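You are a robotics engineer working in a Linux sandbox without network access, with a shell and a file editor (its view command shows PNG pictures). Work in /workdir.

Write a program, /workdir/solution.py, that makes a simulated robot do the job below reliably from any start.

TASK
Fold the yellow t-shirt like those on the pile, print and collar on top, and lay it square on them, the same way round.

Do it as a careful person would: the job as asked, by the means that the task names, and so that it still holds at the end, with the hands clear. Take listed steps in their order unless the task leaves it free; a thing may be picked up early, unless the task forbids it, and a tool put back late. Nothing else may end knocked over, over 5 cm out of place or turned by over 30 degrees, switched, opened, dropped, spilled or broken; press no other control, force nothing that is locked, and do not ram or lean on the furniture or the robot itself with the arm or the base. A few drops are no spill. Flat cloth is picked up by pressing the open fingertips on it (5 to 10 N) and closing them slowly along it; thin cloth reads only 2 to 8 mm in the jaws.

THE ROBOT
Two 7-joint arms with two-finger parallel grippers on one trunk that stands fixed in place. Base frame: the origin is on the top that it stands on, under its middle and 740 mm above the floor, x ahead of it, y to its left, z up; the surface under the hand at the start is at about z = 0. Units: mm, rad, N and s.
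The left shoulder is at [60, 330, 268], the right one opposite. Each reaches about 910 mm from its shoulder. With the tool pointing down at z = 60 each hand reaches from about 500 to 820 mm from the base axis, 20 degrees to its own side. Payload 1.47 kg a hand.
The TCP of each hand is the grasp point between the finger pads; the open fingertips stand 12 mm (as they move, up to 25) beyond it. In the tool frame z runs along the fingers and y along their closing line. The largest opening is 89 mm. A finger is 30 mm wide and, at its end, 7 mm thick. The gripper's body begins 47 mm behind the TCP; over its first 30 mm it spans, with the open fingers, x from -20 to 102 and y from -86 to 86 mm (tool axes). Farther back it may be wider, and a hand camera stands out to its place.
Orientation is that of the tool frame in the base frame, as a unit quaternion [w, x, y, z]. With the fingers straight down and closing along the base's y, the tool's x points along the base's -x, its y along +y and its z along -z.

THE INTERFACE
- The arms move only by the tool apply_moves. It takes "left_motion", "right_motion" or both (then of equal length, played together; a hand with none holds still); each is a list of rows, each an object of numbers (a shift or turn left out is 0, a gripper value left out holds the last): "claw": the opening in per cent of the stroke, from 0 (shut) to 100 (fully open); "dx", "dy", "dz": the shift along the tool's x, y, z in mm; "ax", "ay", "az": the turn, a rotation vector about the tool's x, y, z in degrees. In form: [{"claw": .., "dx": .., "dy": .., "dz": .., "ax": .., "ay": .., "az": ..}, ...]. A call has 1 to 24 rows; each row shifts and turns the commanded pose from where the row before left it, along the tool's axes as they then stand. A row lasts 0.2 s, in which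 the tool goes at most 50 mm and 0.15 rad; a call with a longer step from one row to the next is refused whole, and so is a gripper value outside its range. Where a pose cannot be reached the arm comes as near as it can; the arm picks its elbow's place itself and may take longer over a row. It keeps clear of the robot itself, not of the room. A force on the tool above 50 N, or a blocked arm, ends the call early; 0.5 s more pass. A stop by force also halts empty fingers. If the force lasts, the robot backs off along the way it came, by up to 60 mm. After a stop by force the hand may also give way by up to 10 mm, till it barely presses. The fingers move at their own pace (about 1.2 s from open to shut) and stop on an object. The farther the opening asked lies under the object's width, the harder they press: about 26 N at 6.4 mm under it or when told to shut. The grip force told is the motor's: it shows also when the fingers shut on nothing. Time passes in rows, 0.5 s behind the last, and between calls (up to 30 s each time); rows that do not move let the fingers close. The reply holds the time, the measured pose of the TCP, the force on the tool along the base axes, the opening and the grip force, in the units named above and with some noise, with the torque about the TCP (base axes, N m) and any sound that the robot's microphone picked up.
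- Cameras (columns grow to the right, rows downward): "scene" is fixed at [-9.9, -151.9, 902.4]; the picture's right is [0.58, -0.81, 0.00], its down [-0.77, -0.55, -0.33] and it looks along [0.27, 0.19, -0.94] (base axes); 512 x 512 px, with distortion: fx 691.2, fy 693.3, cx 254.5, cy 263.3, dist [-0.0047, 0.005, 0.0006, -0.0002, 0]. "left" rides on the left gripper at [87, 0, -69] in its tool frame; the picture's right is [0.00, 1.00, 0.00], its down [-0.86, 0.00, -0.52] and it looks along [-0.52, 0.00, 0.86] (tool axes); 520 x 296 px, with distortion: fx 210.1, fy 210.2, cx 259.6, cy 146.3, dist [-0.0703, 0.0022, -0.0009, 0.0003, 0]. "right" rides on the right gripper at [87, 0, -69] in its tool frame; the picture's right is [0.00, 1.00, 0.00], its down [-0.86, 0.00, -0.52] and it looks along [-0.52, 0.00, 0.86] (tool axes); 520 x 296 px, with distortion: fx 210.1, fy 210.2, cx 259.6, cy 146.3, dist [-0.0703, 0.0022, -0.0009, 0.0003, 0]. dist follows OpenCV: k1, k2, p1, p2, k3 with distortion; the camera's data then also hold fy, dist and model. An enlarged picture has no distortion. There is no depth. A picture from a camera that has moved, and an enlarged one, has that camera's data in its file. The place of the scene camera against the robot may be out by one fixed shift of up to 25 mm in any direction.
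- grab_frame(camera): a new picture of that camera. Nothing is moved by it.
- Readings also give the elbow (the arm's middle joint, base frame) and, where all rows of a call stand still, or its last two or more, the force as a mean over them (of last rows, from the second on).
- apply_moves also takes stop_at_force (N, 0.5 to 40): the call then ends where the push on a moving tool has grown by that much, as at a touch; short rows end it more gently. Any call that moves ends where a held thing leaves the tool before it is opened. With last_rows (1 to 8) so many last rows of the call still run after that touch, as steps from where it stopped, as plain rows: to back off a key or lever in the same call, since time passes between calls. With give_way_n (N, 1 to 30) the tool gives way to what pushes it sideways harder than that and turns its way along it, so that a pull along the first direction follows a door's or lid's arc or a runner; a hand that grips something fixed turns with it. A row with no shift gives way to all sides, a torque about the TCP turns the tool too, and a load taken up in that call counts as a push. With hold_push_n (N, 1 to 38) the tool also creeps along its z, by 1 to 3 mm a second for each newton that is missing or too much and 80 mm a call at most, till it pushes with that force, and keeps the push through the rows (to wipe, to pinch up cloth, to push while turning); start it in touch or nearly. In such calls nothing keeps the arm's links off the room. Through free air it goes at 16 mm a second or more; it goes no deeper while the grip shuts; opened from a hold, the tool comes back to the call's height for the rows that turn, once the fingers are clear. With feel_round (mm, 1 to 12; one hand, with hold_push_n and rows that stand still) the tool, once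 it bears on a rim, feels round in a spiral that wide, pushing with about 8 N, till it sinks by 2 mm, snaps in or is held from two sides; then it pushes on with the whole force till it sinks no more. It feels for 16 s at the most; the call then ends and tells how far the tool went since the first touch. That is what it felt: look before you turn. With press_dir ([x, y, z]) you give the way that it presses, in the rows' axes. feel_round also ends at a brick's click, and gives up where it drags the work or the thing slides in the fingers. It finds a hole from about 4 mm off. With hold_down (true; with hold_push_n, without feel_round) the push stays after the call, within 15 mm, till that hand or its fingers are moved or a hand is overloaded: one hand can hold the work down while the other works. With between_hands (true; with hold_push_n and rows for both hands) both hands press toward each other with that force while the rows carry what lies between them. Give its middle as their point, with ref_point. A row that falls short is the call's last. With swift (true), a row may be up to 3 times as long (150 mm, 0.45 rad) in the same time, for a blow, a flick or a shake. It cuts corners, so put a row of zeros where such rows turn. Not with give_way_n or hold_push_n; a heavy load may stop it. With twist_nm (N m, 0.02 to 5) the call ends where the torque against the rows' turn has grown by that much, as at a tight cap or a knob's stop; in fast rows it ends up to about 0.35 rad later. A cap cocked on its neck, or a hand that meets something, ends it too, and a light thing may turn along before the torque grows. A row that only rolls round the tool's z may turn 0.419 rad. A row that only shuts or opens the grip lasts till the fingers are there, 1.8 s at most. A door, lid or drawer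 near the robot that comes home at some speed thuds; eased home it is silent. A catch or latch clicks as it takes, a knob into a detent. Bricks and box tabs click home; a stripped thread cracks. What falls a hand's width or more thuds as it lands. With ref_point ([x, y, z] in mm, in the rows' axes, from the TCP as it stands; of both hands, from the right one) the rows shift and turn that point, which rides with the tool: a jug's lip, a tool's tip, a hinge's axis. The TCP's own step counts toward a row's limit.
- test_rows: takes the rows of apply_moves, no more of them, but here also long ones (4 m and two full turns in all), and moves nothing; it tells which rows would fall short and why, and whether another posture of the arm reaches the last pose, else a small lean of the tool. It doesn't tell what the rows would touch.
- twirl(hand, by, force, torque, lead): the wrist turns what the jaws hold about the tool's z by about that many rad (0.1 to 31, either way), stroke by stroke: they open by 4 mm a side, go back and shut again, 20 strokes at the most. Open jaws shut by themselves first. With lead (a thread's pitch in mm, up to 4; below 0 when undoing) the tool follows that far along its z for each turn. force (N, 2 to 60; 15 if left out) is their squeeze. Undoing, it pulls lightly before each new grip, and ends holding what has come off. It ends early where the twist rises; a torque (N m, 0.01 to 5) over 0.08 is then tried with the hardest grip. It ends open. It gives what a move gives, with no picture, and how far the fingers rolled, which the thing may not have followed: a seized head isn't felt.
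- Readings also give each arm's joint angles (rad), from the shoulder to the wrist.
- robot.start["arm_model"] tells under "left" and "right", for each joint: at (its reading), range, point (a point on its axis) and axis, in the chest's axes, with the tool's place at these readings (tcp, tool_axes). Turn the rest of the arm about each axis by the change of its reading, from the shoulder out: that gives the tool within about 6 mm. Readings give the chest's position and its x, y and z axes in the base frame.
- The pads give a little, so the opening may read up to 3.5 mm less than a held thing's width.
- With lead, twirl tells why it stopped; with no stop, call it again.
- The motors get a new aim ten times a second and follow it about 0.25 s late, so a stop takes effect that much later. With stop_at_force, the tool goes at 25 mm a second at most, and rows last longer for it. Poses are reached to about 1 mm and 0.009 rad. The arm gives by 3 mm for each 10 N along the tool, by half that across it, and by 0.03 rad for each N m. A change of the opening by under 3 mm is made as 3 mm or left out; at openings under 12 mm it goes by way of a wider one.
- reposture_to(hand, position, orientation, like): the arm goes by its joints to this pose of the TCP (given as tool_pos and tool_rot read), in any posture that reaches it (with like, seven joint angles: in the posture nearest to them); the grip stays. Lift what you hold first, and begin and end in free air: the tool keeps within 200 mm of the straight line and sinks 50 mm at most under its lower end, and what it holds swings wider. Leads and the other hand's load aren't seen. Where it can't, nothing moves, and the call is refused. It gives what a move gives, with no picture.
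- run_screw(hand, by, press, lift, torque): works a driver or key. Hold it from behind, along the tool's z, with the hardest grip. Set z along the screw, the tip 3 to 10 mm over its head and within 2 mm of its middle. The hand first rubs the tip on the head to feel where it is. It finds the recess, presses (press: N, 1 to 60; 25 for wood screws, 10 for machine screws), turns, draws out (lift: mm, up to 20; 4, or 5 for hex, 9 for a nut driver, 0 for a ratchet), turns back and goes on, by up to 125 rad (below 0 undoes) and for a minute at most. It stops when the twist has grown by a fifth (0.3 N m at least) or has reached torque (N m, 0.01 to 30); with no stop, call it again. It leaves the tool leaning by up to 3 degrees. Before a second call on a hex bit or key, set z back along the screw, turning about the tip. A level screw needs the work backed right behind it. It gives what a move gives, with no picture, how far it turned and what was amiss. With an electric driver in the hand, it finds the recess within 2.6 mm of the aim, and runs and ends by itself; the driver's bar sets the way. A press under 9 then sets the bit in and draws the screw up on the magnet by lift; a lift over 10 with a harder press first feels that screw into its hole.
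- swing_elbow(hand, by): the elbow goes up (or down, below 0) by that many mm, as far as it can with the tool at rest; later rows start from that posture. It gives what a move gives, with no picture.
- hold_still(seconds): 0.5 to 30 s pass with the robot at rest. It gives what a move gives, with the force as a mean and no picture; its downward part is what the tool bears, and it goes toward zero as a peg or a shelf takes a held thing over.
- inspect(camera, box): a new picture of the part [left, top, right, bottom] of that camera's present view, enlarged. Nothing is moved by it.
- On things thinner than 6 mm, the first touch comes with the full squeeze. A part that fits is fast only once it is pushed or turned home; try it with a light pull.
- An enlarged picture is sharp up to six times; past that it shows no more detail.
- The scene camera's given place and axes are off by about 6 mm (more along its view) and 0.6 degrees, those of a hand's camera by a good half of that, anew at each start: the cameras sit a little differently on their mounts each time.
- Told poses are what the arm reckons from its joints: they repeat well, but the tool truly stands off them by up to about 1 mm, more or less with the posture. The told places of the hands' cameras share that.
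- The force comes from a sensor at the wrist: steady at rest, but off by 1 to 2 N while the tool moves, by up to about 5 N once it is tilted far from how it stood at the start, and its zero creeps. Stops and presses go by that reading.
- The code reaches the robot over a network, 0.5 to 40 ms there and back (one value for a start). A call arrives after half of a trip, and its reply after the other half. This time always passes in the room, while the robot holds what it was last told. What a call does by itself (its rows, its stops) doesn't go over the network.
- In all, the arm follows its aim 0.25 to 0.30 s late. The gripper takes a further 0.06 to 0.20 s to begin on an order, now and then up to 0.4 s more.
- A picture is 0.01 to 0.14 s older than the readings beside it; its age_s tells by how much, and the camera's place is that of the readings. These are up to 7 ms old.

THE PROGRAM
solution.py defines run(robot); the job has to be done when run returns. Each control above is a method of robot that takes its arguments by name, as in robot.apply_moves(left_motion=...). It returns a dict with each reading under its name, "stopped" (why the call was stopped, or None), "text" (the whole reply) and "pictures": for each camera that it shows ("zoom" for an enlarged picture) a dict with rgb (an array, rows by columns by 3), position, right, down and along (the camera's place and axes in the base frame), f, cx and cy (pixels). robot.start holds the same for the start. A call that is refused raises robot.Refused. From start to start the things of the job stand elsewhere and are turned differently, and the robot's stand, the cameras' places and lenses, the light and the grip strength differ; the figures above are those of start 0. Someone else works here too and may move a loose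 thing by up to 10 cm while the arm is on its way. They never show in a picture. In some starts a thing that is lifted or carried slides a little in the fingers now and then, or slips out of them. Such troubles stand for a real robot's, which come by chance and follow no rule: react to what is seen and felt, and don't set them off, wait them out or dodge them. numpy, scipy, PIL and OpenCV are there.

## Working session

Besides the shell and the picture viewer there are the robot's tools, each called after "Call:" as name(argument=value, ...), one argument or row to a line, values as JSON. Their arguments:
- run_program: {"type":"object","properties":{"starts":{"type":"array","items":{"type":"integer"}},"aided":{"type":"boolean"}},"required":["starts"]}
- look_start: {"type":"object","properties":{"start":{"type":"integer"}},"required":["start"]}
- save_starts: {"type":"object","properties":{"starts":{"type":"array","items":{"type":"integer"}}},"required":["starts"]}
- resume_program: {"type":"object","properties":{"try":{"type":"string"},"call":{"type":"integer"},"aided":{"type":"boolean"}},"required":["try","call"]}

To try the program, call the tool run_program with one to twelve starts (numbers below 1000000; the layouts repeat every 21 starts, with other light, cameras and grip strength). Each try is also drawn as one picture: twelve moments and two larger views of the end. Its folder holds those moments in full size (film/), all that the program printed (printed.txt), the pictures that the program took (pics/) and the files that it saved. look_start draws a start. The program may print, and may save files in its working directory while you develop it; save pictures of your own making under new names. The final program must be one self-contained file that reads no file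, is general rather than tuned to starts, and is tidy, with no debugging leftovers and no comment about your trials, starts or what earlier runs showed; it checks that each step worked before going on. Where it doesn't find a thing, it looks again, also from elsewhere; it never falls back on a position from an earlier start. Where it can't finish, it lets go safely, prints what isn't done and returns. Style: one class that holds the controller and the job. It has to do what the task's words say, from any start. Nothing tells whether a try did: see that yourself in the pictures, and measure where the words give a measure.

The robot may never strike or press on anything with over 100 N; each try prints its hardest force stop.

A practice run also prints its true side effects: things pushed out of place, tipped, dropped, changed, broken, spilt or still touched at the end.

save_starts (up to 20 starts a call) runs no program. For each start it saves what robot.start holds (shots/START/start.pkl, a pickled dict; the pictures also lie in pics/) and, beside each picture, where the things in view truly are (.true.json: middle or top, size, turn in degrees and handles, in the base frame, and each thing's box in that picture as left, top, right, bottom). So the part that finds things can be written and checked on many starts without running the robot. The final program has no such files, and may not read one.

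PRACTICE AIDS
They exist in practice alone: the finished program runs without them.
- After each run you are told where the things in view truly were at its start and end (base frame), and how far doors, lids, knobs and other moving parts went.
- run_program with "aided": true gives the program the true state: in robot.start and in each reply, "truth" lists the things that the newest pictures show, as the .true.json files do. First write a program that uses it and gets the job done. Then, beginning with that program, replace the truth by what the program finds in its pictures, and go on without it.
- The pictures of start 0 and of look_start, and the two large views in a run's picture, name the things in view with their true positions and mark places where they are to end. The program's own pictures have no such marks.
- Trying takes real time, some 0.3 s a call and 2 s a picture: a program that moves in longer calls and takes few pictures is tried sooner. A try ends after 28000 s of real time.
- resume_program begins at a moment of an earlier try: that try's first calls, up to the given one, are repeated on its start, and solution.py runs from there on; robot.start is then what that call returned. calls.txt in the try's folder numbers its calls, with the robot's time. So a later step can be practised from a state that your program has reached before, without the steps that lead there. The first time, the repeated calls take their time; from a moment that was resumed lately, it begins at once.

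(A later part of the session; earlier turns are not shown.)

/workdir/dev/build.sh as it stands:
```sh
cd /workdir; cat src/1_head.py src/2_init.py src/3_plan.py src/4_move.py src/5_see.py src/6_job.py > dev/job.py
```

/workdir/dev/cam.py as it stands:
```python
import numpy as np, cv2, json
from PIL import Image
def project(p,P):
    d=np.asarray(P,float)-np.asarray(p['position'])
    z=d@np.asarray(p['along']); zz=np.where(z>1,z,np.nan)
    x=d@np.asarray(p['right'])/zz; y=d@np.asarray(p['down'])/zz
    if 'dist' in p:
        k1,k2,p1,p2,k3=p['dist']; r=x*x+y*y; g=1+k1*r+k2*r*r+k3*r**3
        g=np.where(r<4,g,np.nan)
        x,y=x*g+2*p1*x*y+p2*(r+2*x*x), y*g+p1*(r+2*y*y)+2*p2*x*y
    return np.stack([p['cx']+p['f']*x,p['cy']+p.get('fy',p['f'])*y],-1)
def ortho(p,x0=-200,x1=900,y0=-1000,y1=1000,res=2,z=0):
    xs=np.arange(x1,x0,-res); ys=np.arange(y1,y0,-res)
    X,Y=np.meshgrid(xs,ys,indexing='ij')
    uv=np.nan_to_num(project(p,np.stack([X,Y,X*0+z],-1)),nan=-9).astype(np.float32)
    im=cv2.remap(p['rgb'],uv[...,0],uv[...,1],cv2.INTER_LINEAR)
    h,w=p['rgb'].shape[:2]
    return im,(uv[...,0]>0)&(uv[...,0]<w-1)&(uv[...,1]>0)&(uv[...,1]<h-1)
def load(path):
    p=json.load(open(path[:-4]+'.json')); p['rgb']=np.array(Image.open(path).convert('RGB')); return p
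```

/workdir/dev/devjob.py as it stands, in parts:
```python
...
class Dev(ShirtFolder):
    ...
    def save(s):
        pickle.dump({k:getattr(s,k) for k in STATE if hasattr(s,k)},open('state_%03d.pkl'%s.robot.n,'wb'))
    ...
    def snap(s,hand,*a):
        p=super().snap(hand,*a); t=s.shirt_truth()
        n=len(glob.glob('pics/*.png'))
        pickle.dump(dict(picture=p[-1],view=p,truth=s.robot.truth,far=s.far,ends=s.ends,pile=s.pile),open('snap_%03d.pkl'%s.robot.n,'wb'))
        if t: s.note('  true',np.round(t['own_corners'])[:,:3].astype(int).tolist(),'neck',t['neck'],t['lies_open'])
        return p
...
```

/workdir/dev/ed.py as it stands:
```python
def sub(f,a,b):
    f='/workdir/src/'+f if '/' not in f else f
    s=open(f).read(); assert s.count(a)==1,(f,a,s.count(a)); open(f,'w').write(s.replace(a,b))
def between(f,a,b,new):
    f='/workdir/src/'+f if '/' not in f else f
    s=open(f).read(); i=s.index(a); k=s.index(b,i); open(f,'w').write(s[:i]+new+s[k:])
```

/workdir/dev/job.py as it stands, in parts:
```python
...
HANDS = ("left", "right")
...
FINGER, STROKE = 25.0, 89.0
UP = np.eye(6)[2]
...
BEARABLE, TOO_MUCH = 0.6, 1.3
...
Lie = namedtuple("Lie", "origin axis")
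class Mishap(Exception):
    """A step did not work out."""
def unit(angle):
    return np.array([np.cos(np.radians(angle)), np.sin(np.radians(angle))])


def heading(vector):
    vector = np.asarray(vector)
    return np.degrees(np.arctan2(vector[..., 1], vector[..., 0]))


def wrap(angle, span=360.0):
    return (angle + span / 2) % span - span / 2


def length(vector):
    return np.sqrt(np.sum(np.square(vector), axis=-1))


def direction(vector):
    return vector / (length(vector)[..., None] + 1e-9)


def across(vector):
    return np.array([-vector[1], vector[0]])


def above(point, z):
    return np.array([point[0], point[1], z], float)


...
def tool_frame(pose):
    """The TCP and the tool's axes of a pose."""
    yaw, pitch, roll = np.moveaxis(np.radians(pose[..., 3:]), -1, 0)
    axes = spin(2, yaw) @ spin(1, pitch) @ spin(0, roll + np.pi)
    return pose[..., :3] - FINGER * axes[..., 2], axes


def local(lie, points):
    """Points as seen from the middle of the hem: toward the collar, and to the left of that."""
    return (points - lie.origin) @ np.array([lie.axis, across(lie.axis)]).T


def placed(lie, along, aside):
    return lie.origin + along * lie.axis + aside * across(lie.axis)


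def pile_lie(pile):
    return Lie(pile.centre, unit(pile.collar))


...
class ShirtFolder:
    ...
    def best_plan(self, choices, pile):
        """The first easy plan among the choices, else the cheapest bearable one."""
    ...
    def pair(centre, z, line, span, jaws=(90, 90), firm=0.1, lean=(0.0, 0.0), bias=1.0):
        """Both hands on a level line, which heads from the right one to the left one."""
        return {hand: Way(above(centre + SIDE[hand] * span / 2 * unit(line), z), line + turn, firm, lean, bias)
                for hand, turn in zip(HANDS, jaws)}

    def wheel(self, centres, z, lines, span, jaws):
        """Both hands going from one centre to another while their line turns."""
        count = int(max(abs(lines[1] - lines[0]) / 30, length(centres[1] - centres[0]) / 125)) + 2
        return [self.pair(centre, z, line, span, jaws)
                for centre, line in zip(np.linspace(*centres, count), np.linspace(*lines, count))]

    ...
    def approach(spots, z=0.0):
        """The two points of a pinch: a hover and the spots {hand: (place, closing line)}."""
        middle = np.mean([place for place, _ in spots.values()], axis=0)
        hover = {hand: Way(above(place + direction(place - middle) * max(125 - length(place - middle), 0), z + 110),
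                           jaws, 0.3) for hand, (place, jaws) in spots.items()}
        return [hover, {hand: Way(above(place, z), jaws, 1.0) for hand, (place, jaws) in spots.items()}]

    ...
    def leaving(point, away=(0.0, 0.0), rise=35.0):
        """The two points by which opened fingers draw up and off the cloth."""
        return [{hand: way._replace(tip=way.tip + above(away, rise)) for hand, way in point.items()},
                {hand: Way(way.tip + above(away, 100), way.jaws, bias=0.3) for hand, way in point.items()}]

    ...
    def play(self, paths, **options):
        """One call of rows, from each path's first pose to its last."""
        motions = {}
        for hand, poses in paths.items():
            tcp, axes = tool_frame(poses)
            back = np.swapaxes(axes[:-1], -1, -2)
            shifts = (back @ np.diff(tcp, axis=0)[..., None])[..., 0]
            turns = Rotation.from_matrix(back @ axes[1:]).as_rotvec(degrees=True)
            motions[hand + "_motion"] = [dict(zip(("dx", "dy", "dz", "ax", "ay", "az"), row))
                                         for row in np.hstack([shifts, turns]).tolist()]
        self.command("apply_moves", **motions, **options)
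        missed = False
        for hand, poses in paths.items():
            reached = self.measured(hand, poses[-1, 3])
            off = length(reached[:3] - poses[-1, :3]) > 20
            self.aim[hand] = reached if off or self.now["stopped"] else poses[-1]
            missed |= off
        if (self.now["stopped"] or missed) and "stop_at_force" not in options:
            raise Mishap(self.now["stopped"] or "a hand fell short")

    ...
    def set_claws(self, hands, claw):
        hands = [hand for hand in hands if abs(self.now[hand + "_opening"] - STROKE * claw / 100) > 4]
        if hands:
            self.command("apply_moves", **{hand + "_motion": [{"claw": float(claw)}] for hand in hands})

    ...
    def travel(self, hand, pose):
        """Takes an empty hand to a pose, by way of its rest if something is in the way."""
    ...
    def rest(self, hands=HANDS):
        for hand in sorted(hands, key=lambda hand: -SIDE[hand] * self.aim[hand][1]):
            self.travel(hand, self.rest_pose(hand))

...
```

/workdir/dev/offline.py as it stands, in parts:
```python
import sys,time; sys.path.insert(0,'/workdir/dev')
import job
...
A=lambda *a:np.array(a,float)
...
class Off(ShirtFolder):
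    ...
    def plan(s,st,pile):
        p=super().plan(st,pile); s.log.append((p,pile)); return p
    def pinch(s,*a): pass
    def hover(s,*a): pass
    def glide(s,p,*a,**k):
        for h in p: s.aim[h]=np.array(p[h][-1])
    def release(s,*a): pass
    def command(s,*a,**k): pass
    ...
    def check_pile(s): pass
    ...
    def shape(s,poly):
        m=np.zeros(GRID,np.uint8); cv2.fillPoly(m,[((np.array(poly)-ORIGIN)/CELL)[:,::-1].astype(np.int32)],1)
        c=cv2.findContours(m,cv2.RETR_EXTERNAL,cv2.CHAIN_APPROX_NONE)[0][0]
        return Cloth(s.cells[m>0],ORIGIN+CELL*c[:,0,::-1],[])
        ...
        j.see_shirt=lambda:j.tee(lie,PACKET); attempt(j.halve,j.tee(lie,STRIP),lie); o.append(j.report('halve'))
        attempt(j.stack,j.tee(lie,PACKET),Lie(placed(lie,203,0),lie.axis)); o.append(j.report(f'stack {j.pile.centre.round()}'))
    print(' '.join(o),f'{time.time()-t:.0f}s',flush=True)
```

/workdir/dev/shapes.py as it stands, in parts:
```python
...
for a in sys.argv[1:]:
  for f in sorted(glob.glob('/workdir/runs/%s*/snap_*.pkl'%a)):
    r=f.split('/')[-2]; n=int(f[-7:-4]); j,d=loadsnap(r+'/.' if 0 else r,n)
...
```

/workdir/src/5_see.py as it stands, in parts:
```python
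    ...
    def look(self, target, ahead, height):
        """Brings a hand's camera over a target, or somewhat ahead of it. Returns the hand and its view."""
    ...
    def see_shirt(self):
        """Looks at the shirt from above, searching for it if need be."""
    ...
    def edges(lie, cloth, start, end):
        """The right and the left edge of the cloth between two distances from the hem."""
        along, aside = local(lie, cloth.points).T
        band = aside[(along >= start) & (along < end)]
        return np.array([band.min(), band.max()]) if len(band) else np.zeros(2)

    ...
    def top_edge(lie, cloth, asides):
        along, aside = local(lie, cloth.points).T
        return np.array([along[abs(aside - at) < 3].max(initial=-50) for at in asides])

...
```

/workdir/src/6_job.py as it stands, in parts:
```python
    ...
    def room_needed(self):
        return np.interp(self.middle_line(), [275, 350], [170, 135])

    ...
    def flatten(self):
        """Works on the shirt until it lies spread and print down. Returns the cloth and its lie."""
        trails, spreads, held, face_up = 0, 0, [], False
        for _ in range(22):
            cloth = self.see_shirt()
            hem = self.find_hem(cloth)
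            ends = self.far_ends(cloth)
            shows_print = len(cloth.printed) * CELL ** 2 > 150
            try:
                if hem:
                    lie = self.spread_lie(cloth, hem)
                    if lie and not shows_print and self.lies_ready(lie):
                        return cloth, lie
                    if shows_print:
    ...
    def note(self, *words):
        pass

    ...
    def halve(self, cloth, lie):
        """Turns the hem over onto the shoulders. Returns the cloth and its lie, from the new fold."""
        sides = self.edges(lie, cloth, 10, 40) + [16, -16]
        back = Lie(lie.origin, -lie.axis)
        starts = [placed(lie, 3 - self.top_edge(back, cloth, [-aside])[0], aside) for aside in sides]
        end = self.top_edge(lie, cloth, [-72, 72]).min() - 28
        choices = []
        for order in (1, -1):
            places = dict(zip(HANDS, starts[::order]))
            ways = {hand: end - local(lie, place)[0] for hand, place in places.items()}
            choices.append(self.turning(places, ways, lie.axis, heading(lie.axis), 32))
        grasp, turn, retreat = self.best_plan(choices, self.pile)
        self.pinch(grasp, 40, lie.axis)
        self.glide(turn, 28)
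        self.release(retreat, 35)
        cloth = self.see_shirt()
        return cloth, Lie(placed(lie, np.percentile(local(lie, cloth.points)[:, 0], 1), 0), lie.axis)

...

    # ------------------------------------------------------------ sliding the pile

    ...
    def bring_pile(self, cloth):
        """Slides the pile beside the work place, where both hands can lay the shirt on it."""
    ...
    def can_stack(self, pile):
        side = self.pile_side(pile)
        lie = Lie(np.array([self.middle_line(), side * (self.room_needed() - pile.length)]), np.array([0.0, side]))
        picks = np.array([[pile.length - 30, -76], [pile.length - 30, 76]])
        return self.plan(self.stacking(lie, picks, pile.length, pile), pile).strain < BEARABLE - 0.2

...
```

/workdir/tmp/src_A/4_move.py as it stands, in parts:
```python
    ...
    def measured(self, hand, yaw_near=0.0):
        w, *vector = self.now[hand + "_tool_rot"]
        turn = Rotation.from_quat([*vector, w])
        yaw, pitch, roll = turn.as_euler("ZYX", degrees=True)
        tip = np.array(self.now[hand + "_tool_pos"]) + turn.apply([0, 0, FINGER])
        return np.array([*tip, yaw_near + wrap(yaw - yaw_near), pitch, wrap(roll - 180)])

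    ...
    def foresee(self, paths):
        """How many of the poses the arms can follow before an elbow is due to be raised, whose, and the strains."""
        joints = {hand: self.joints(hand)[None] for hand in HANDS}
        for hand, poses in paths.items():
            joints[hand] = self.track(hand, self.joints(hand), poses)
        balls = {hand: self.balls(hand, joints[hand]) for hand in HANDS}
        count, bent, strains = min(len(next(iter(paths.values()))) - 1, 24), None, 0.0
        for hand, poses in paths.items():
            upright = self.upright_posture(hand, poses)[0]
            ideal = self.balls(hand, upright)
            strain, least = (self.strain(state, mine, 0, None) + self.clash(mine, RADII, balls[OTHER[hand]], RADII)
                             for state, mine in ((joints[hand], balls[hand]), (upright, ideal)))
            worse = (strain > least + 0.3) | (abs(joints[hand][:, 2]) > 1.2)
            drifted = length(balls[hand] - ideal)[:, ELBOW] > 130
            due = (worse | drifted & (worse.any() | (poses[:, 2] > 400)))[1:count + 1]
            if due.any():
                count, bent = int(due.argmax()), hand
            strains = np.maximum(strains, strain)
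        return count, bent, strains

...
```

View /workdir/tmp/a.png

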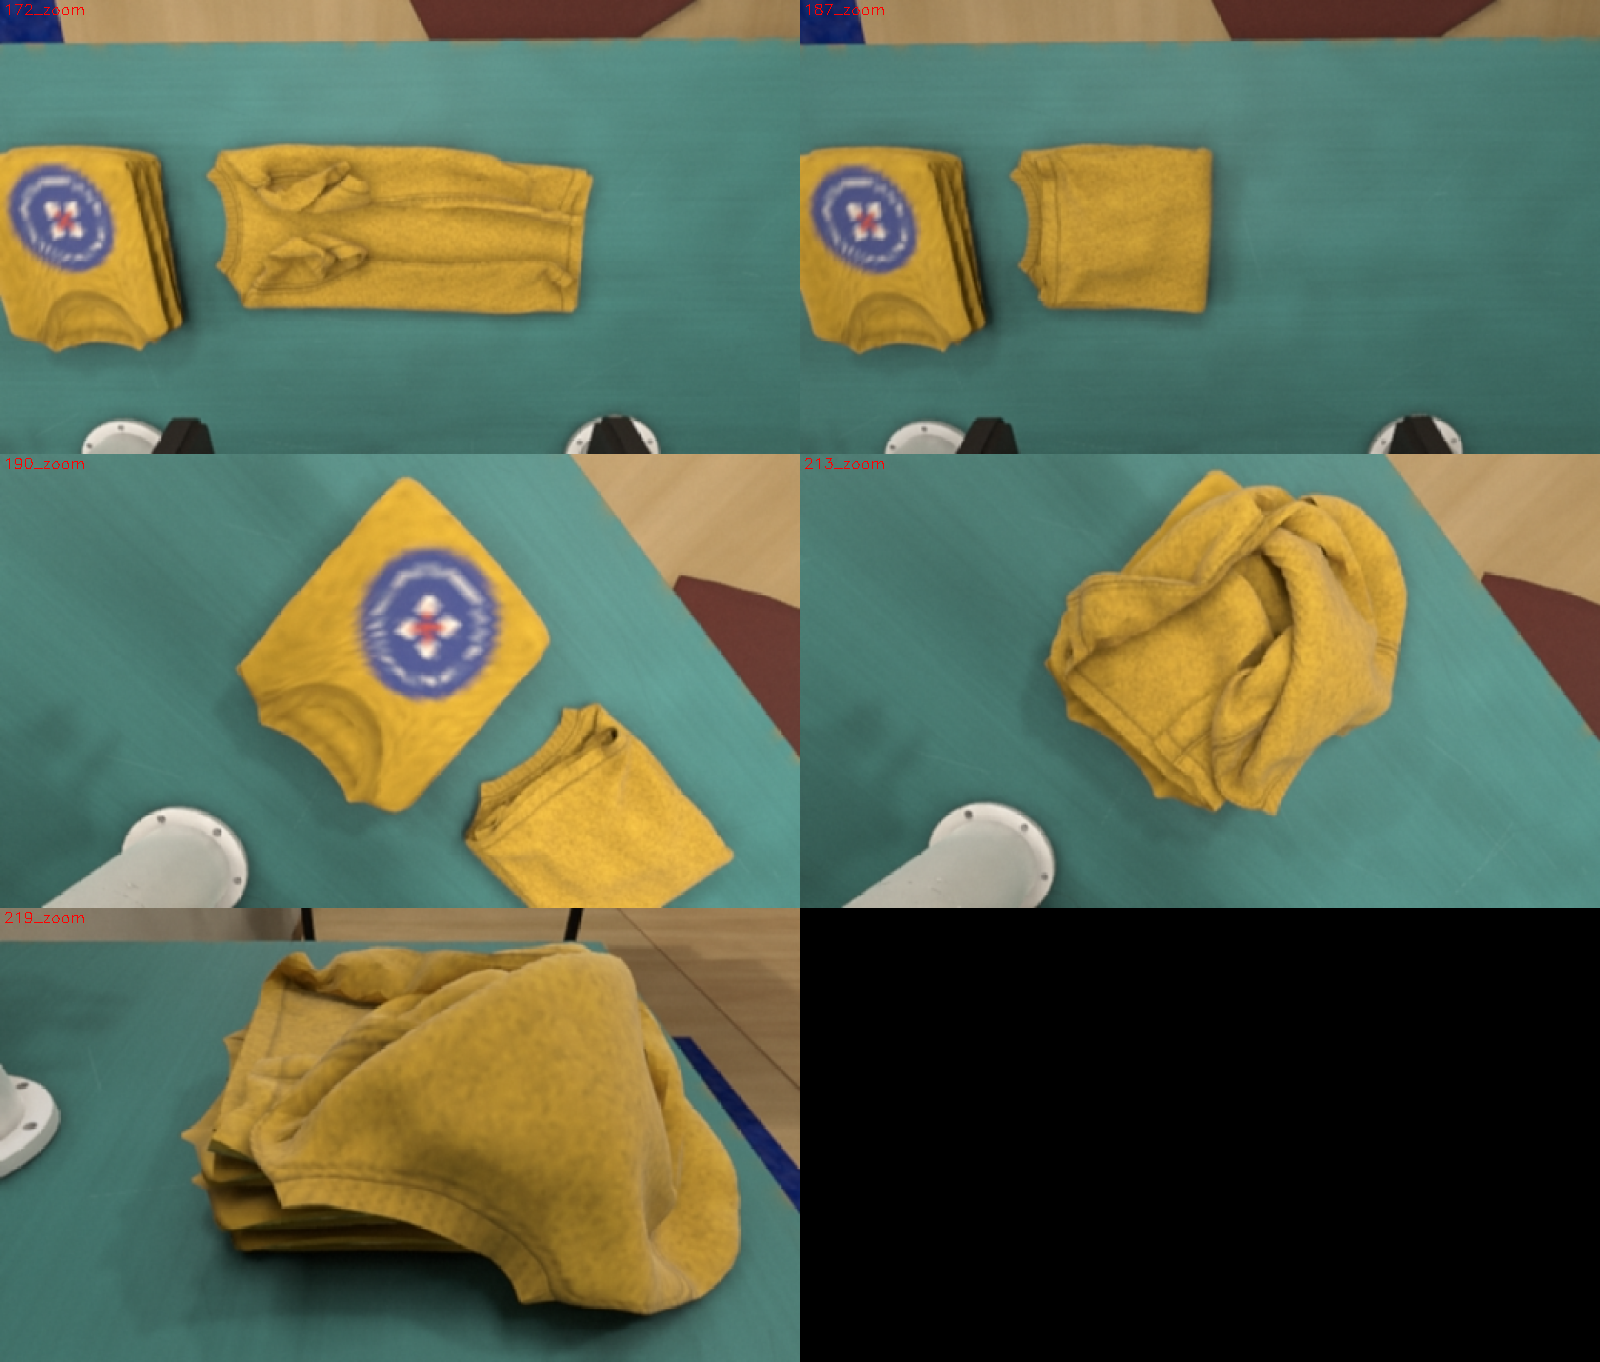

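```bash
cd /workdir; grep -h -B1 hold_push runs/033*/moves.txt runs/032*/moves.txt runs/031*/moves.txt runs/026*/moves.txt | cut -c1-260 | sed 's/q3=[^ ]* e[^ ]*\( [-0-9]*, [-0-9]*\]\)\?//g; s/apply_moves//; s/_motion//g'; python3 dev/snaps.py 033:149 box=240,500,-80,200 res=0.4 z=12
```

```text
[41s t=260 c140]  {'left': 3, 'right': 3} l:[285, -250, 9, 177, 0, 0] F[0.1, 0.3, 0.8] o35.7  r:[419, -249, 15, -2, 24, 0] F[-1.1, 0.1, -0.4] o36.0   
[85s t=262 c141]  {'left': 7, 'right': 7, 'hold_push_n': 7.0} l:[287, -234, 4, 177, 0, 0] F[-0.3, -0.5, 6.3] o5.1  r:[417, -232, 8, -2, 24, 0] F[-1.7, -2.1, 7.6] o2.7   
--
[254s t=288 c156]  {'left': 3, 'right': 3} l:[289, 150, 9, -3, 0, 0] F[0.1, 0.7, 0.5] o35.7  r:[447, 142, 12, -3, 12, 0] F[-1.0, -0.1, 0.1] o35.7   
[303s t=291 c157]  {'left': 7, 'right': 7, 'hold_push_n': 7.0} l:[289, 132, 6, -2, 0, 0] F[-0.1, 2.0, 6.3] o3.3  r:[445, 127, 7, -2, 12, 0] F[-0.9, 1.4, 6.4] o3.9   
--
[40s t=261 c143]  {'left': 3, 'right': 3} l:[284, 144, 9, -2, 0, 0] F[-0.2, 0.5, -0.2] o31.5  r:[449, 137, 12, -3, 12, 0] F[-0.7, 0.2, -0.4] o32.1   
[115s t=267 c144]  {'left': 3, 'right': 3, 'hold_push_n': 7.0} l:[284, 144, 4, -2, 0, 0] F[0.3, 2.0, 7.9] o2.7  r:[449, 138, 4, -2, 12, 0] F[-0.6, -1.8, 7.1] o2.7   
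--
[28s t=206 c107]  {'right': 3, 'left': 3} l:[539, 72, 9, 88, 0, 0] F[0.5, 0.0, 0.3] o35.1  r:[493, -225, 10, 88, 0, 0] F[-0.8, 0.0, -0.5] o36.0   
[44s t=209 c108]  {'right': 7, 'left': 7, 'hold_push_n': 7.0} l:[524, 72, 2, 88, 0, 0] F[1.8, 0.3, 5.3] o4.8  r:[477, -224, 2, 88, 0, 0] F[0.6, -0.1, 4.8] o3.9   
--
[116s t=232 c123]  {'right': 5, 'left': 5} l:[193, 93, 13, -92, 12, 0] F[0.1, 0.3, 0.2] o35.7  r:[224, -223, 15, -92, -24, 0] F[-0.7, 0.1, -0.6] o35.7   
[130s t=234 c124]  {'right': 7, 'left': 7, 'hold_push_n': 7.0} l:[211, 95, 5, -92, 12, 0] F[-1.2, 0.0, 5.1] o3.6  r:[243, -227, 7, -92, -24, 0] F[-2.7, 0.5, 6.5] o3.6   
--
[223s t=262 c142]  {'left': 3, 'right': 3} l:[284, 144, 10, -3, 0, 0] F[0.4, 0.6, 0.6] o31.5  r:[448, 137, 12, -2, 12, 0] F[-0.9, 0.0, -0.2] o32.1   
[256s t=265 c143]  {'left': 3, 'right': 3, 'hold_push_n': 7.0} l:[285, 144, 4, -3, 0, 0] F[-0.3, 0.3, 5.7] o3.3  r:[447, 139, 5, -2, 12, 1] F[-1.2, 0.4, 7.9] o3.3   
--
[26s t=164 c81]  {'left': 5, 'right': 5} l:[214, 46, 9, -133, 0, 0] F[0.0, 0.6, 0.2] o40.5  r:[223, -202, 16, -28, 24, 0] F[-0.2, 0.0, -0.2] o39.9   
[42s t=166 c82]  {'left': 3, 'right': 3, 'hold_push_n': 7.0} l:[215, 45, 2, -133, 0, 0] F[0.1, 0.4, 7.1] o3.3  r:[220, -200, 7, -28, 24, 0] F[-0.1, 1.5, 6.3] o3.3   
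```

View /workdir/tmp/a.png

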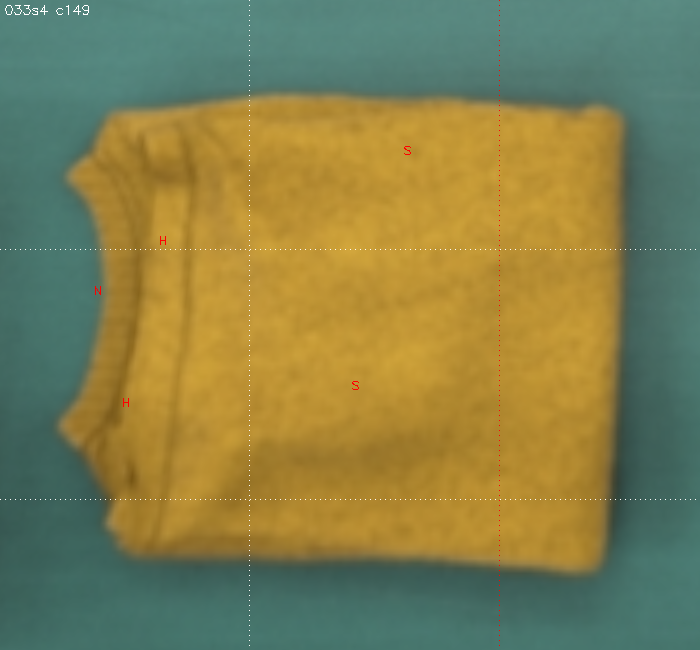

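```bash
cd /workdir; cat > tmp/e.py <<'E'
import sys; sys.path.insert(0,'/workdir/dev')
from ed import *
between('6_job.py','''        cloth = self.see_shirt()
        return cloth, Lie(placed(lie, np.percentile''','    # ------------------------------------------------------------ sliding','''        return self.see_packet(lie)

    def see_packet(self, lie):
        """The halved shirt and its lie, from the collar toward the fold."""
        cloth = self.see_shirt()
        start, end = np.percentile(local(lie, cloth.points)[:, 0], [0.5, 99.9])
        middle = np.median([self.edges(lie, cloth, row, row + 10) for row in np.arange(start + 10, end - 40, 10)], 0)
        return cloth, Lie(placed(lie, end, middle.mean()), -lie.axis)

    def stacking(self, lie, picks, total, pile):
        """The stages that lift the packet by its fold and lay it on a pile, other side up."""
        last = 90 + wrap(pile.collar, 180)
        order = 1 if abs(wrap(last - pile.collar - 90)) < 90 else -1
        line = 90 + wrap(heading(order * across(lie.axis)) - 90)
        line = line if abs(line - last) < 180 else line - 360 * np.sign(line - last)
        places = [placed(lie, *pick) for pick in picks[::-order]]
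        centre, span = np.mean(places, axis=0), length(places[0] - places[1]) + 2
        along, aside = np.mean(picks, axis=0)
        target = Lie(placed(pile_lie(pile), total / 2, aside), -unit(pile.collar))
        hang = along - 17
        jaws = (90, 90)
        crest = centre - 80 * lie.axis
        lift = [self.pair(centre - 35 * lie.axis, 110, line, span, jaws)]
        lift += self.wheel((crest, placed(target, -20, 0)), pile.top + hang + 60, (line, last), span, jaws)
        lay = [self.pair(placed(target, share * hang, 0), pile.top + rise * hang + 24, last, span, jaws, firm,
                         -lean * target.axis, 2)
               for share, rise, firm, lean in ((-0.12, 0.82, 0.1, 0), (0.3, 0.66, 0.1, 0.1), (0.7, 0.34, 0.3, 0.3),
                                               (1, 0, 0.5, 0.5))]
        spots = {hand: (place, line + turn) for hand, place, turn in zip(HANDS, places, jaws)}
        return [self.approach(spots), lift, lay, self.leaving(lay[-1], 38 * target.axis, 0)]

    def stack(self, cloth, lie):
        total = local(lie, cloth.points)[:, 0].max()
        sides = self.edges(lie, cloth, total - 45, total - 15) + [17, -17]
        picks = np.stack([self.top_edge(lie, cloth, sides) - 8, sides], axis=1)
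        self.note("picks", picks.ravel(), total)
        self.check_pile()
        if self.plan(self.stacking(lie, picks, total, self.pile), self.pile).strain > BEARABLE:
            self.bring_pile(cloth)
        grasp, lift, lay, retreat = self.best_plan([self.stacking(lie, picks, total, self.pile)], self.pile)
        self.pinch(grasp, 40, -lie.axis)
        self.glide(lift, 30)
        self.command("hold_still", seconds=1.0)
        self.glide(lay, 20)
        self.release(retreat, 35)

''')
sub('6_job.py','Returns the cloth and its lie, from the new fold.','Returns the cloth and its new lie.')
sub('6_job.py','''side * (self.room_needed() - pile.length)]), np.array([0.0, side]))
        picks = np.array([[pile.length - 30, -76], [pile.length - 30, 76]])''','''side * self.room_needed()]), np.array([0.0, -side]))
        picks = np.array([[pile.length - 8, -74], [pile.length - 8, 74]])''')
sub('/workdir/dev/offline.py',"Lie(placed(lie,203,0),lie.axis)","Lie(placed(lie,425,0),-lie.axis)")
E
python3 tmp/e.py; bash dev/build.sh; python3 dev/offline.py 4 & python3 dev/offline.py 0 15; wait
cat > solution.py <<'E'
import sys; sys.path.insert(0,'/workdir/dev')
from devjob import *
def side(j):
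    c=j.pile.centre
    j.rest()
    j.set_claws(HANDS,100)
    j.travel('right',np.array([c[0],c[1]-220,150,90,-40,0.]))
    j.glide({'right':[np.array([c[0],c[1]-190,70,90,-70,0.])]})
    j.snap('right',above(c,70))
def run(robot):
    j=Dev(robot,('033',144))
    a=np.array([0.045,1.]); lie=Lie(np.array([354.3,-251.5]),direction(a))
    j.stack(*j.see_packet(lie)); j.look(above(j.pile.centre,80),0,470.0)
    side(j)
E
```

```text
== 0 work [360.  -0.] trail:0/0.00 trail:0/0.00 trail:0/0.00 spread:1/0.00 spread2:2/0.08 spread2:2/0.08 lay:9/0.07 lay:9/0.07 
 flip:10/0.03 fold:5/0.04 fold:3/0.03 halve:10/0.03 stack [ 265. -425.]:24/0.05,24/0.05 9s
== 4 work [360.   -48.98] trail:1/0.00 trail:1/0.00 trail:0/0.00 spread:1/0.00 spread2:1/0.01 spread2:2/0.02 lay:8/0.04 lay:7/0.04 
 flip:10/0.02 fold:7/0.16 fold:5/0.02 halve:21/0.66,9/0.02 stack [351. 310.]:12/0.36,12/0.36 9s
== 15 work [277.   0.] trail:1/0.00 trail:0/0.00 trail:0/0.00 spread:0/0.00 spread2:0/0.00 spread2:0/0.00 lay:10/0.07 lay:8/0.07 
 flip:11/0.01,19/0.48 fold:11/0.14 fold:6/0.02 halve:28/0.67,14/0.09 stack [290. 512.]:24/0.18,24/0.18 10s
```

Call:
resume_program(
  try="033_start4",
  call=144,
  aided=true,
)

```text
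start 4: the program ran to its end; ended at 350 s after 45 calls; force stops 0; side effects: none; picture: runs/034_start4/film.png
truly, at the start (base frame, mm): yellow t-shirt middle [306.0, -7.0, 26.0], its own corners (two of the hem, then the upper outer ends) [[288.0, -4.0, 1.0], [331.0, -55.0, 1.0], [358.0, -87.0, 5.0], [229.0, 54.0, 1.0]], the middle of its top edge [326.0, -121.0, 1.0], 24% lying open; folded yellow t-shirt middle [351.0, 310.0, 52.0], turned 89.0 degrees; folded yellow t-shirt middle [344.0, 305.0, 31.0], turned 90.0 degrees; folded yellow t-shirt middle [351.0, 314.0, 10.0], turned 88.0 degrees
truly, at the end (base frame, mm): yellow t-shirt middle [366.0, 375.0, 76.0], its own corners (two of the hem, then the upper outer ends) [[288.0, 335.0, 68.0], [382.0, 476.0, 2.0], [348.0, 406.0, 68.0], [345.0, 312.0, 73.0]], the middle of its top edge [245.0, 391.0, 64.0], 29% lying open; folded yellow t-shirt middle [342.0, 354.0, 31.0], turned 91.0 degrees; folded yellow t-shirt middle [350.0, 359.0, 52.0], turned 90.0 degrees; folded yellow t-shirt middle [350.0, 354.0, 10.0], turned 88.0 degrees
```

```bash
cd /workdir; cat runs/034_start4/log.txt | cut -c1-200; cat > dev/result.py <<'E'
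"result.py RUN... : the last top view of the pile, rectified, beside the last zoom picture"
import sys,glob,pickle; sys.path.insert(0,'/workdir/dev')
from cam import *
rows=[]
for r in sys.argv[1:]:
  for d in sorted(glob.glob('/workdir/runs/%s*'%r)):
    fs=sorted(glob.glob(d+'/snap_*.pkl')); S=[pickle.load(open(f,'rb')) for f in fs[-2:]]
    top=S[0] if S[1]['picture']['position'][2]<300 else S[1]
    p=top['pile']; x,y=p.centre; res=.7; box=[int(v) for v in (x-160,x+160,y-160,y+160)]
    im=ortho(top['picture'],*box,res,p.top+22)[0].copy()
    px=lambda q:(int((box[3]-q[1])/res),int((box[1]-q[0])/res))
    a=np.radians(p.collar); u=np.array([np.cos(a),np.sin(a)]); v=np.array([-u[1],u[0]])
    cv2.polylines(im,[np.array([px(p.centre+i*u*p.length/2+k*v*p.width/2) for i,k in((1,1),(1,-1),(-1,-1),(-1,1))])],True,(255,255,255),1)
    for t in top['truth'] or []:
        if 'own_corners' in t:
            for n,q in zip('HHSSN',t['own_corners']+[t['neck']]): cv2.putText(im,n,(px(q)[0]-4,px(q)[1]+4),0,.4,(255,0,0),1)
    z=S[1]['picture']['rgb']; z=cv2.resize(z,(z.shape[1]*im.shape[0]//z.shape[0],im.shape[0]))
    rows.append(np.hstack([im,z]))
Image.fromarray(np.vstack(rows)).save('/workdir/tmp/a.png')
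E
python3 dev/result.py 034
```

```text
[1s t=271 c145] > see_shirt
[12s t=279 c150]   true [[404, 135, 9], [339, 150, 8], [346, 58, 26], [440, 37, 24]] neck [384.0, 161.0, 2.0] 0.28
[13s t=279 c150]   area 38860 print 0
[13s t=279 c150] > stack Lie(origin=array([372.6, 173.1]), axis=array([-0., -1.]))
[13s t=279 c150] picks [210.7 -76.7 209.9  75.7] 220.333064525576
[13s t=279 c150] > check_pile
[17s t=281 c153]   true [[404, 135, 9], [339, 150, 8], [346, 58, 26], [440, 37, 24]] neck [384.0, 161.0, 2.0] 0.28
[17s t=281 c153]   pile Pile(centre=array([348.2, 314.7]), collar=np.float64(-178.78112471103668), length=np.float64(213.48800809065358), width=np.float64(180.1446182794809), top=np.float64(52.7450560
[18s t=281 c153]   plan 14/0.66
[18s t=281 c153] > bring_pile
[19s t=281 c153]   plan 19/1.03
[20s t=281 c153]   plan 10/0.02
[20s t=281 c153]   plan 0/0.00
[20s t=281 c153]   plan 0/0.00
[20s t=281 c153] > shove Pile(centre=array([348.2, 314.7]), collar=np.float64(-178.78112471103668), length=np.float64(213.48800809065358), width=np.float64(180.1446182794809), top=np.float64(52.745056
[20s t=281 c153]   plan 0/0.00
[46s t=297 c159] > check_pile
[51s t=300 c162]   true [[404, 135, 9], [339, 150, 8], [346, 58, 26], [440, 37, 24]] neck [384.0, 161.0, 2.0] 0.28
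[51s t=300 c162]   pile Pile(centre=array([353., 362.]), collar=np.float64(-180.0), length=np.float64(216.0), width=np.float64(182.0), top=np.float64(52.74505605671181)) 564 [-782.  698.]
[52s t=300 c162]   plan 14/0.44
[52s t=300 c162] > pinch 40 [0. 1.]
[97s t=313 c167]   grip [8.1, 7.2]
[440s t=342 c183]   true [[288, 335, 68], [382, 476, 2], [348, 406, 68], [345, 312, 73]] neck [245.0, 391.0, 64.0] 0.29
[451s t=350 c189]   true [[288, 335, 68], [382, 476, 2], [348, 406, 68], [345, 312, 73]] neck [245.0, 391.0, 64.0] 0.29
```

View /workdir/tmp/a.png

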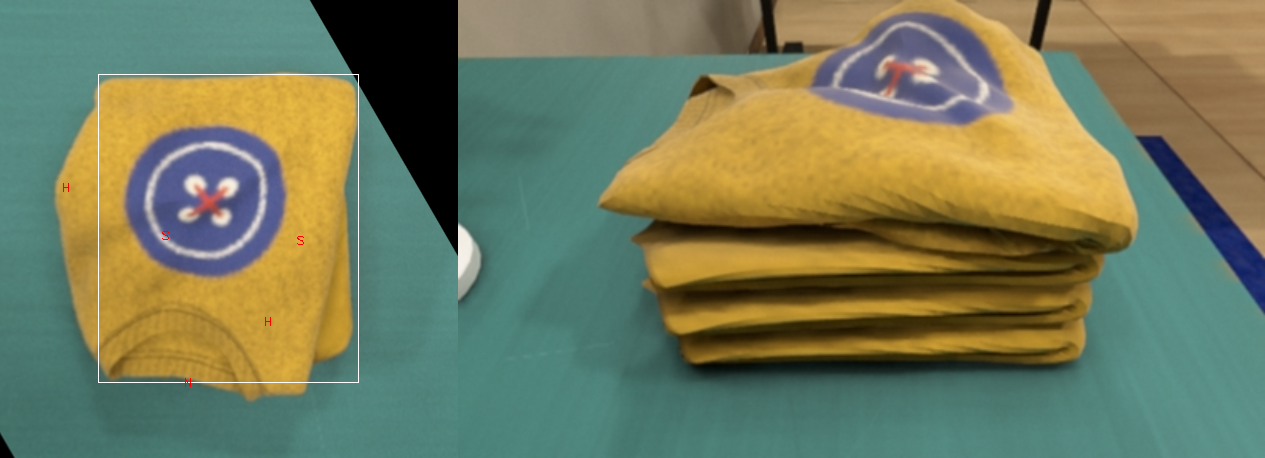

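```bash
cd /workdir; tail -24 runs/034_start4/moves.txt | cut -c1-260 | sed 's/ e\[[^]]*\]//g; s/apply_moves//; s/_motion//g' | head -18; ls runs/034_start4/film
```

```text
[49s t=300 c160] reposture_to {'hand': 'left'} l:[314, 411, 360, -60, -12, 0] F[0.1, 0.3, 0.5] o88.8 q3=0.0 r:[401, -439, 260, 0, 0, 0] F[-0.8, -0.1, -0.4] o88.5 q3=-0.0  
[58s t=304 c163] reposture_to {'hand': 'left'} l:[237, -32, 110, -3, 0, 0] F[0.2, 0.2, 0.4] o88.8 q3=0.1 r:[400, -439, 260, 0, 0, 0] F[-0.9, -0.2, -0.4] o88.5 q3=-0.0  
[61s t=307 c164] reposture_to {'hand': 'right'} l:[238, -32, 110, -3, 0, 0] F[0.3, 0.3, 0.2] o88.8 q3=0.1 r:[488, -43, 110, -3, 0, 0] F[-0.4, -0.2, -0.3] o88.5 q3=0.0  
[64s t=310 c165]  {'left': 1, 'right': 1} l:[238, -32, 110, -3, 0, 0] F[-0.2, 0.9, 0.6] o36.0 q3=0.1 r:[488, -42, 110, -3, 0, 0] F[-0.6, -0.1, -0.2] o35.1 q3=0.0  
[69s t=311 c166]  {'left': 3, 'right': 3} l:[287, -33, 10, -3, 0, 0] F[0.2, 0.6, 1.1] o36.0 q3=0.0 r:[437, -39, 13, -2, 12, 0] F[-0.6, 0.3, 0.5] o35.1 q3=0.1  
[97s t=313 c167]  {'left': 7, 'right': 7, 'hold_push_n': 7.0} l:[290, -18, 9, -3, -1, -1] F[-0.1, -1.4, 6.2] o8.1 q3=0.0 r:[439, -22, 9, -3, 12, 0] F[-0.7, -2.5, 7.6] o7.2 q3=0.1  
[180s t=318 c168]  {'left': 24, 'right': 24} l:[238, 289, 309, -54, 7, -18] F[0.0, 0.4, 0.2] o6.9 q3=-0.5 r:[324, 169, 306, -61, 12, 0] F[-0.8, -0.3, -0.5] o6.3 q3=0.1  
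[208s t=321 c169]  {'left': 9, 'right': 9} l:[223, 438, 311, -89, -12, -12] F[0.2, -1.0, -0.4] o6.0 q3=-0.7 r:[219, 285, 306, -74, 12, 0] F[-0.8, 1.1, -0.3] o6.3 q3=0.2  
[221s t=322 c170] hold_still {'seconds': 1.0} l:[223, 438, 311, -89, -11, -12] F[0.3, -0.9, -0.3] o6.0 q3=-0.7 r:[220, 285, 306, -75, 12, 0] F[-0.6, 1.0, -0.6] o6.3 q3=0.2  
[232s t=323 c171]  {'left': 3, 'right': 3} l:[219, 439, 258, -90, -11, -4] F[0.1, -0.8, -0.2] o6.0 q3=-0.7 r:[217, 285, 253, -75, 12, 0] F[-0.9, 1.3, -0.3] o6.3 q3=0.2  
[249s t=325 c172]  {'left': 3, 'right': 3} l:[251, 439, 228, -90, -6, -5] F[0.0, -0.5, -0.1] o6.0 q3=-0.8 r:[249, 285, 222, -81, 12, 0] F[-0.8, 0.7, -0.7] o6.3 q3=0.2  
[276s t=326 c173]  {'left': 3, 'right': 3} l:[300, 440, 209, -90, 1, -13] F[0.4, -0.4, 0.1] o6.0 q3=-0.9 r:[298, 286, 204, -90, 12, 0] F[-0.7, 0.3, -0.6] o6.3 q3=0.1  
[306s t=327 c174]  {'left': 3, 'right': 3} l:[346, 440, 171, -90, 1, -13] F[-0.1, -0.1, 0.0] o6.0 q3=-1.1 r:[344, 286, 167, -90, 12, -7] F[-1.1, 0.6, -1.0] o6.3 q3=0.2  
[357s t=330 c175] reposture_to {'hand': 'left'} l:[348, 439, 168, -90, 0, -12] F[0.2, -0.3, 0.3] o5.7 q3=0.0 r:[344, 285, 167, -90, 12, -7] F[-0.9, 0.6, -1.0] o6.3 q3=0.2  
[390s t=332 c176]  {'left': 7, 'right': 7} l:[436, 439, 78, -90, 0, -24] F[-1.1, -0.8, 2.8] o5.7 q3=0.0 r:[433, 287, 78, -75, 24, -12] F[-1.5, 0.4, 1.1] o6.3 q3=0.3  
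[412s t=334 c177]  {'left': 3, 'right': 3} l:[436, 440, 76, -90, 0, -24] F[0.2, 0.3, 0.7] o30.9 q3=0.0 r:[433, 285, 77, -75, 24, -12] F[-0.6, -0.4, -0.4] o31.5 q3=0.3  
[428s t=335 c178]  {'left': 5, 'right': 5} l:[473, 440, 176, -90, 0, -12] F[0.1, 0.2, 0.3] o30.9 q3=0.0 r:[471, 285, 175, -90, 24, 0] F[-1.0, -0.6, -0.8] o31.5 q3=0.1  
[433s t=339 c179] reposture_to {'hand': 'right'} l:[474, 440, 176, -90, 0, -12] F[-0.1, 0.1, 0.4] o30.9 q3=0.0 r:[399, -441, 260, 0, 0, 0] F[-0.7, 0.0, -0.3] o31.5 q3=-0.0  
00_241s.png
01_256s.png
02_256s.png
03_270s.png
04_288s.png
05_288s.png
06_304s.png
07_304s.png
08_321s.png
09_339s.png
10_339s.png
11_350s.png
```

View /workdir/runs/034_start4/film.png

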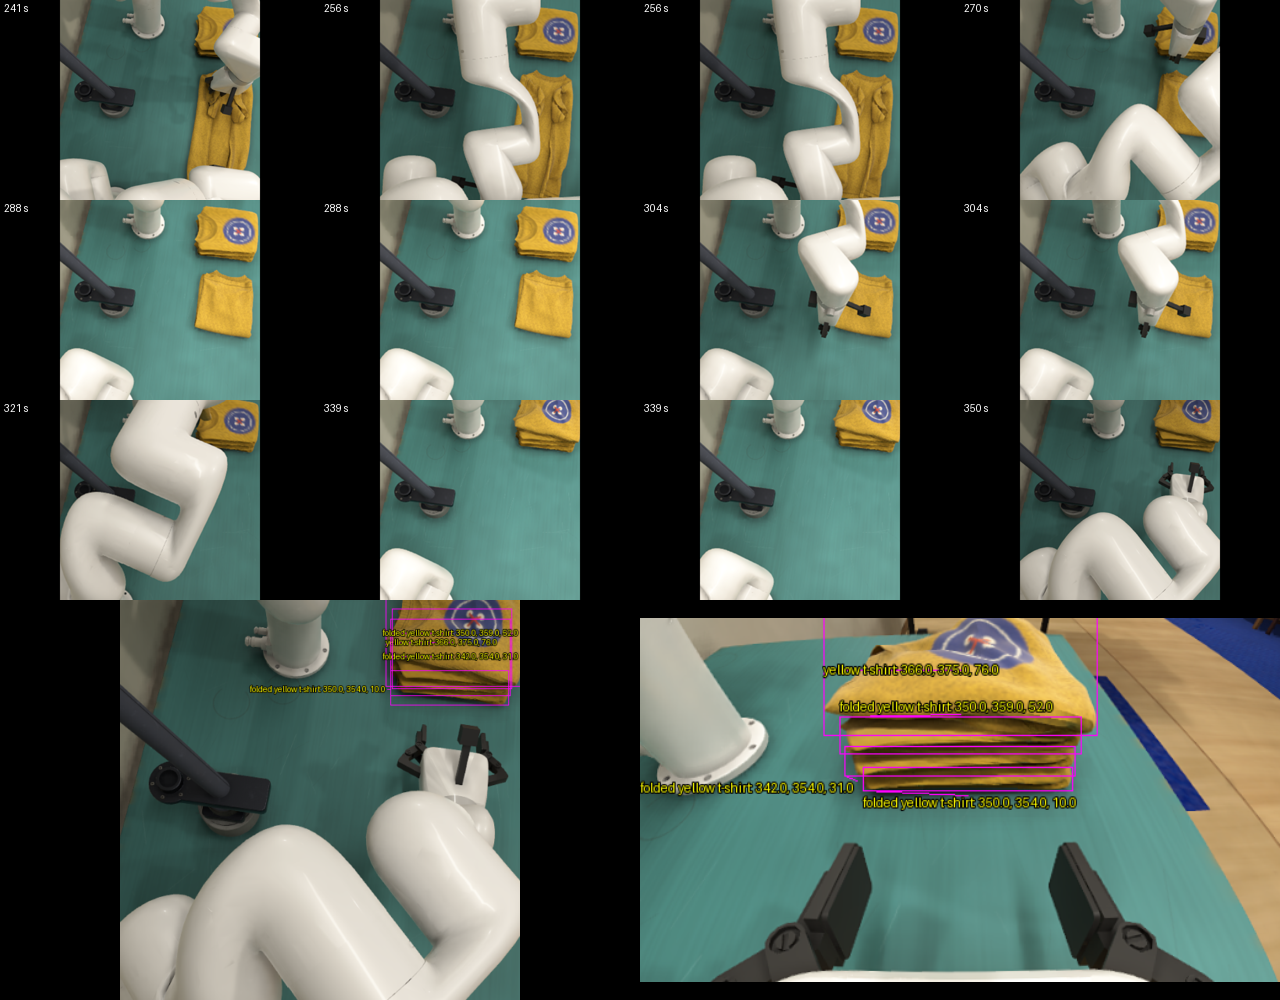

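```bash
cd /workdir; cat > tmp/e.py <<'E'
import sys; sys.path.insert(0,'/workdir/dev')
from ed import *
sub('4_move.py','(poses[:, 2] > 400)','(poses[:, 2] > 150)')
between('4_move.py','    def pinch(','    def release(','''    def pinch(self, paths, claw=45, pinned=None, depth=0.0):
        """Presses the open fingertips on the cloth at the paths' ends and shuts them.

        The finger on the side that pinned points to stays in its place, so that the cloth does too.
        On cloth of some depth the hand tilts, so that the other finger scrapes up the lowest layer.
        """
        self.hover(paths, claw)
        signs = {hand: 0 if pinned is None else np.sign(tool_frame(path[-1])[1][:2, 1] @ pinned)
                 for hand, path in paths.items()}
        slope = depth / 24
        self.glide({hand: path[-1] + np.outer([45, 9 + 2 * depth + 15 * abs(np.sin(np.radians(path[-1, 4])))], UP)
                    - [0, 0, 0, 0, 0, signs[hand] * np.degrees(slope)] for hand, path in paths.items()})
        claws = np.array([claw, claw, 0] if pinned is None else [claw, *np.linspace(claw, 15, 5), 0], float)
        steps = -np.diff(claws, prepend=claw) * STROKE / 100
        rows = list(zip(claws.tolist(), (steps / 2).tolist(), (0.6 * slope * steps * (claws > 20)).tolist()))
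        motions = {hand + "_motion": [{"claw": now, "dy": float(sign * dy), "dz": dz} for now, dy, dz in rows]
                   for hand, sign in signs.items()}
        self.command("apply_moves", **motions, hold_push_n=7.0)
        for hand in paths:
            self.aim[hand] = self.measured(hand, self.aim[hand][3]) - 3.5 * UP
        self.holding = set(paths)
        if any(self.now[hand + "_opening"] < 0.8 for hand in paths):
            self.release()
            raise Mishap("the fingers missed the cloth")

''')
between('6_job.py','    def see_packet(','    # ------------------------------------------------------------ sliding','''    def see_packet(self, lie):
        """The halved shirt and its lie, from the fold toward the collar."""
        cloth = self.see_shirt()
        start, end = np.percentile(local(lie, cloth.points)[:, 0], [0.5, 99.9])
        middle = np.median([self.edges(lie, cloth, row, row + 10) for row in np.arange(start + 10, end - 40, 10)], 0)
        return cloth, Lie(placed(lie, start, middle.mean()), lie.axis)

    def stacking(self, lie, picks, total, pile):
        """The stages that lift the packet by its open end and lay it on a pile, other side up."""
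        last = 90 + wrap(pile.collar, 180)
        order = 1 if abs(wrap(last - pile.collar - 90)) > 90 else -1
        line = 90 + wrap(heading(order * across(lie.axis)) - 90)
        line = line if abs(line - last) < 180 else line - 360 * np.sign(line - last)
        places = [placed(lie, *pick) for pick in picks[::-order]]
        centre, span = np.mean(places, axis=0), length(places[0] - places[1]) + 2
        along, aside = np.mean(picks, axis=0)
        target = Lie(placed(pile_lie(pile), -total / 2, -aside), unit(pile.collar))
        hang = along - 21
        jaws = (90, 90)
        crest = centre - 90 * lie.axis
        lift = [self.pair(centre - 40 * lie.axis, 90, line, span, jaws)]
        lift += self.wheel((crest, placed(target, -15, 0)), pile.top + hang + 60, (line, last), span, jaws)
        lay = [self.pair(placed(target, share * hang, 0), pile.top + rise * hang + 26, last, span, jaws, firm,
                         -lean * target.axis, 2)
               for share, rise, firm, lean in ((-0.08, 0.88, 0.1, 0), (0.3, 0.68, 0.1, 0.1), (0.7, 0.36, 0.3, 0.3),
                                               (1, 0, 0.5, 0.5))]
        spots = {hand: (place, line + turn) for hand, place, turn in zip(HANDS, places, jaws)}
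        return [self.approach(spots), lift[:1], lift[1:], lay, self.leaving(lay[-1], 38 * target.axis, 0)]

    def stack(self, cloth, lie):
        total = local(lie, cloth.points)[:, 0].max()
        sides = self.edges(lie, cloth, total - 60, total - 35) + [14, -14]
        picks = np.stack([self.top_edge(lie, cloth, sides) - 14, sides], axis=1)
        picks[:, 0] = picks[:, 0].min()
        self.note("picks", picks.ravel(), total)
        self.check_pile()
        if self.plan(self.stacking(lie, picks, total, self.pile), self.pile).strain > BEARABLE:
            self.bring_pile(cloth)
        grasp, peel, lift, lay, retreat = self.best_plan([self.stacking(lie, picks, total, self.pile)], self.pile)
        self.pinch(grasp, 52, -lie.axis, 5.0)
        self.glide(peel, 25)
        self.peek()
        self.glide(lift, 30)
        self.command("hold_still", seconds=1.0)
        self.peek()
        self.glide(lay, 20)
        self.peek()
        self.release(retreat, 35)

    def peek(self):
        for hand in HANDS:
            self.robot.grab_frame(camera=hand)

''')
sub('6_job.py','''side * self.room_needed()]), np.array([0.0, -side]))
        picks = np.array([[pile.length - 8, -74], [pile.length - 8, 74]])''','''side * (self.room_needed() - pile.length)]), np.array([0.0, side]))
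        picks = np.array([[pile.length - 35, -76], [pile.length - 35, 76]])''')
sub('/workdir/dev/offline.py',"Lie(placed(lie,425,0),-lie.axis)","Lie(placed(lie,203,0),lie.axis)")
sub('/workdir/dev/offline.py',"    def hover(","    def peek(s): pass\n    def hover(")
E
python3 tmp/e.py; bash dev/build.sh; python3 - <<'E'
import sys; sys.path.insert(0,'/workdir/dev')
from offline import *
for yaw in (0,180):
  p=A(0,0,0,yaw,0,0); pinned=A(0,-1); s=np.sign(tool_frame(p)[1][:2,1]@pinned); p[5]-=s*12
  print(s,tool_frame(p)[1][:,1]*s)
E
```

```text
1.0 [ 0.   -0.98  0.21]
-1.0 [-0.   -0.98  0.21]
```

Call:
resume_program(
  try="033_start4",
  call=144,
  aided=true,
)

```text
start 4: the program ran to its end; ended at 328 s after 40 calls; force stops 0; side effects: none; picture: runs/035_start4/film.png
truly, at the start (base frame, mm): yellow t-shirt middle [306.0, -7.0, 26.0], its own corners (two of the hem, then the upper outer ends) [[288.0, -4.0, 1.0], [331.0, -55.0, 1.0], [358.0, -87.0, 5.0], [229.0, 54.0, 1.0]], the middle of its top edge [326.0, -121.0, 1.0], 24% lying open; folded yellow t-shirt middle [351.0, 310.0, 52.0], turned 89.0 degrees; folded yellow t-shirt middle [344.0, 305.0, 31.0], turned 90.0 degrees; folded yellow t-shirt middle [351.0, 314.0, 10.0], turned 88.0 degrees
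truly, at the end (base frame, mm): yellow t-shirt middle [372.0, 313.0, 82.0], its own corners (two of the hem, then the upper outer ends) [[271.0, 274.0, 77.0], [304.0, 351.0, 85.0], [377.0, 336.0, 69.0], [400.0, 259.0, 85.0]], the middle of its top edge [289.0, 307.0, 72.0], 25% lying open; folded yellow t-shirt middle [342.0, 311.0, 31.0], turned 92.0 degrees; folded yellow t-shirt middle [350.0, 317.0, 52.0], turned 91.0 degrees; folded yellow t-shirt middle [350.0, 315.0, 10.0], turned 88.0 degrees
```

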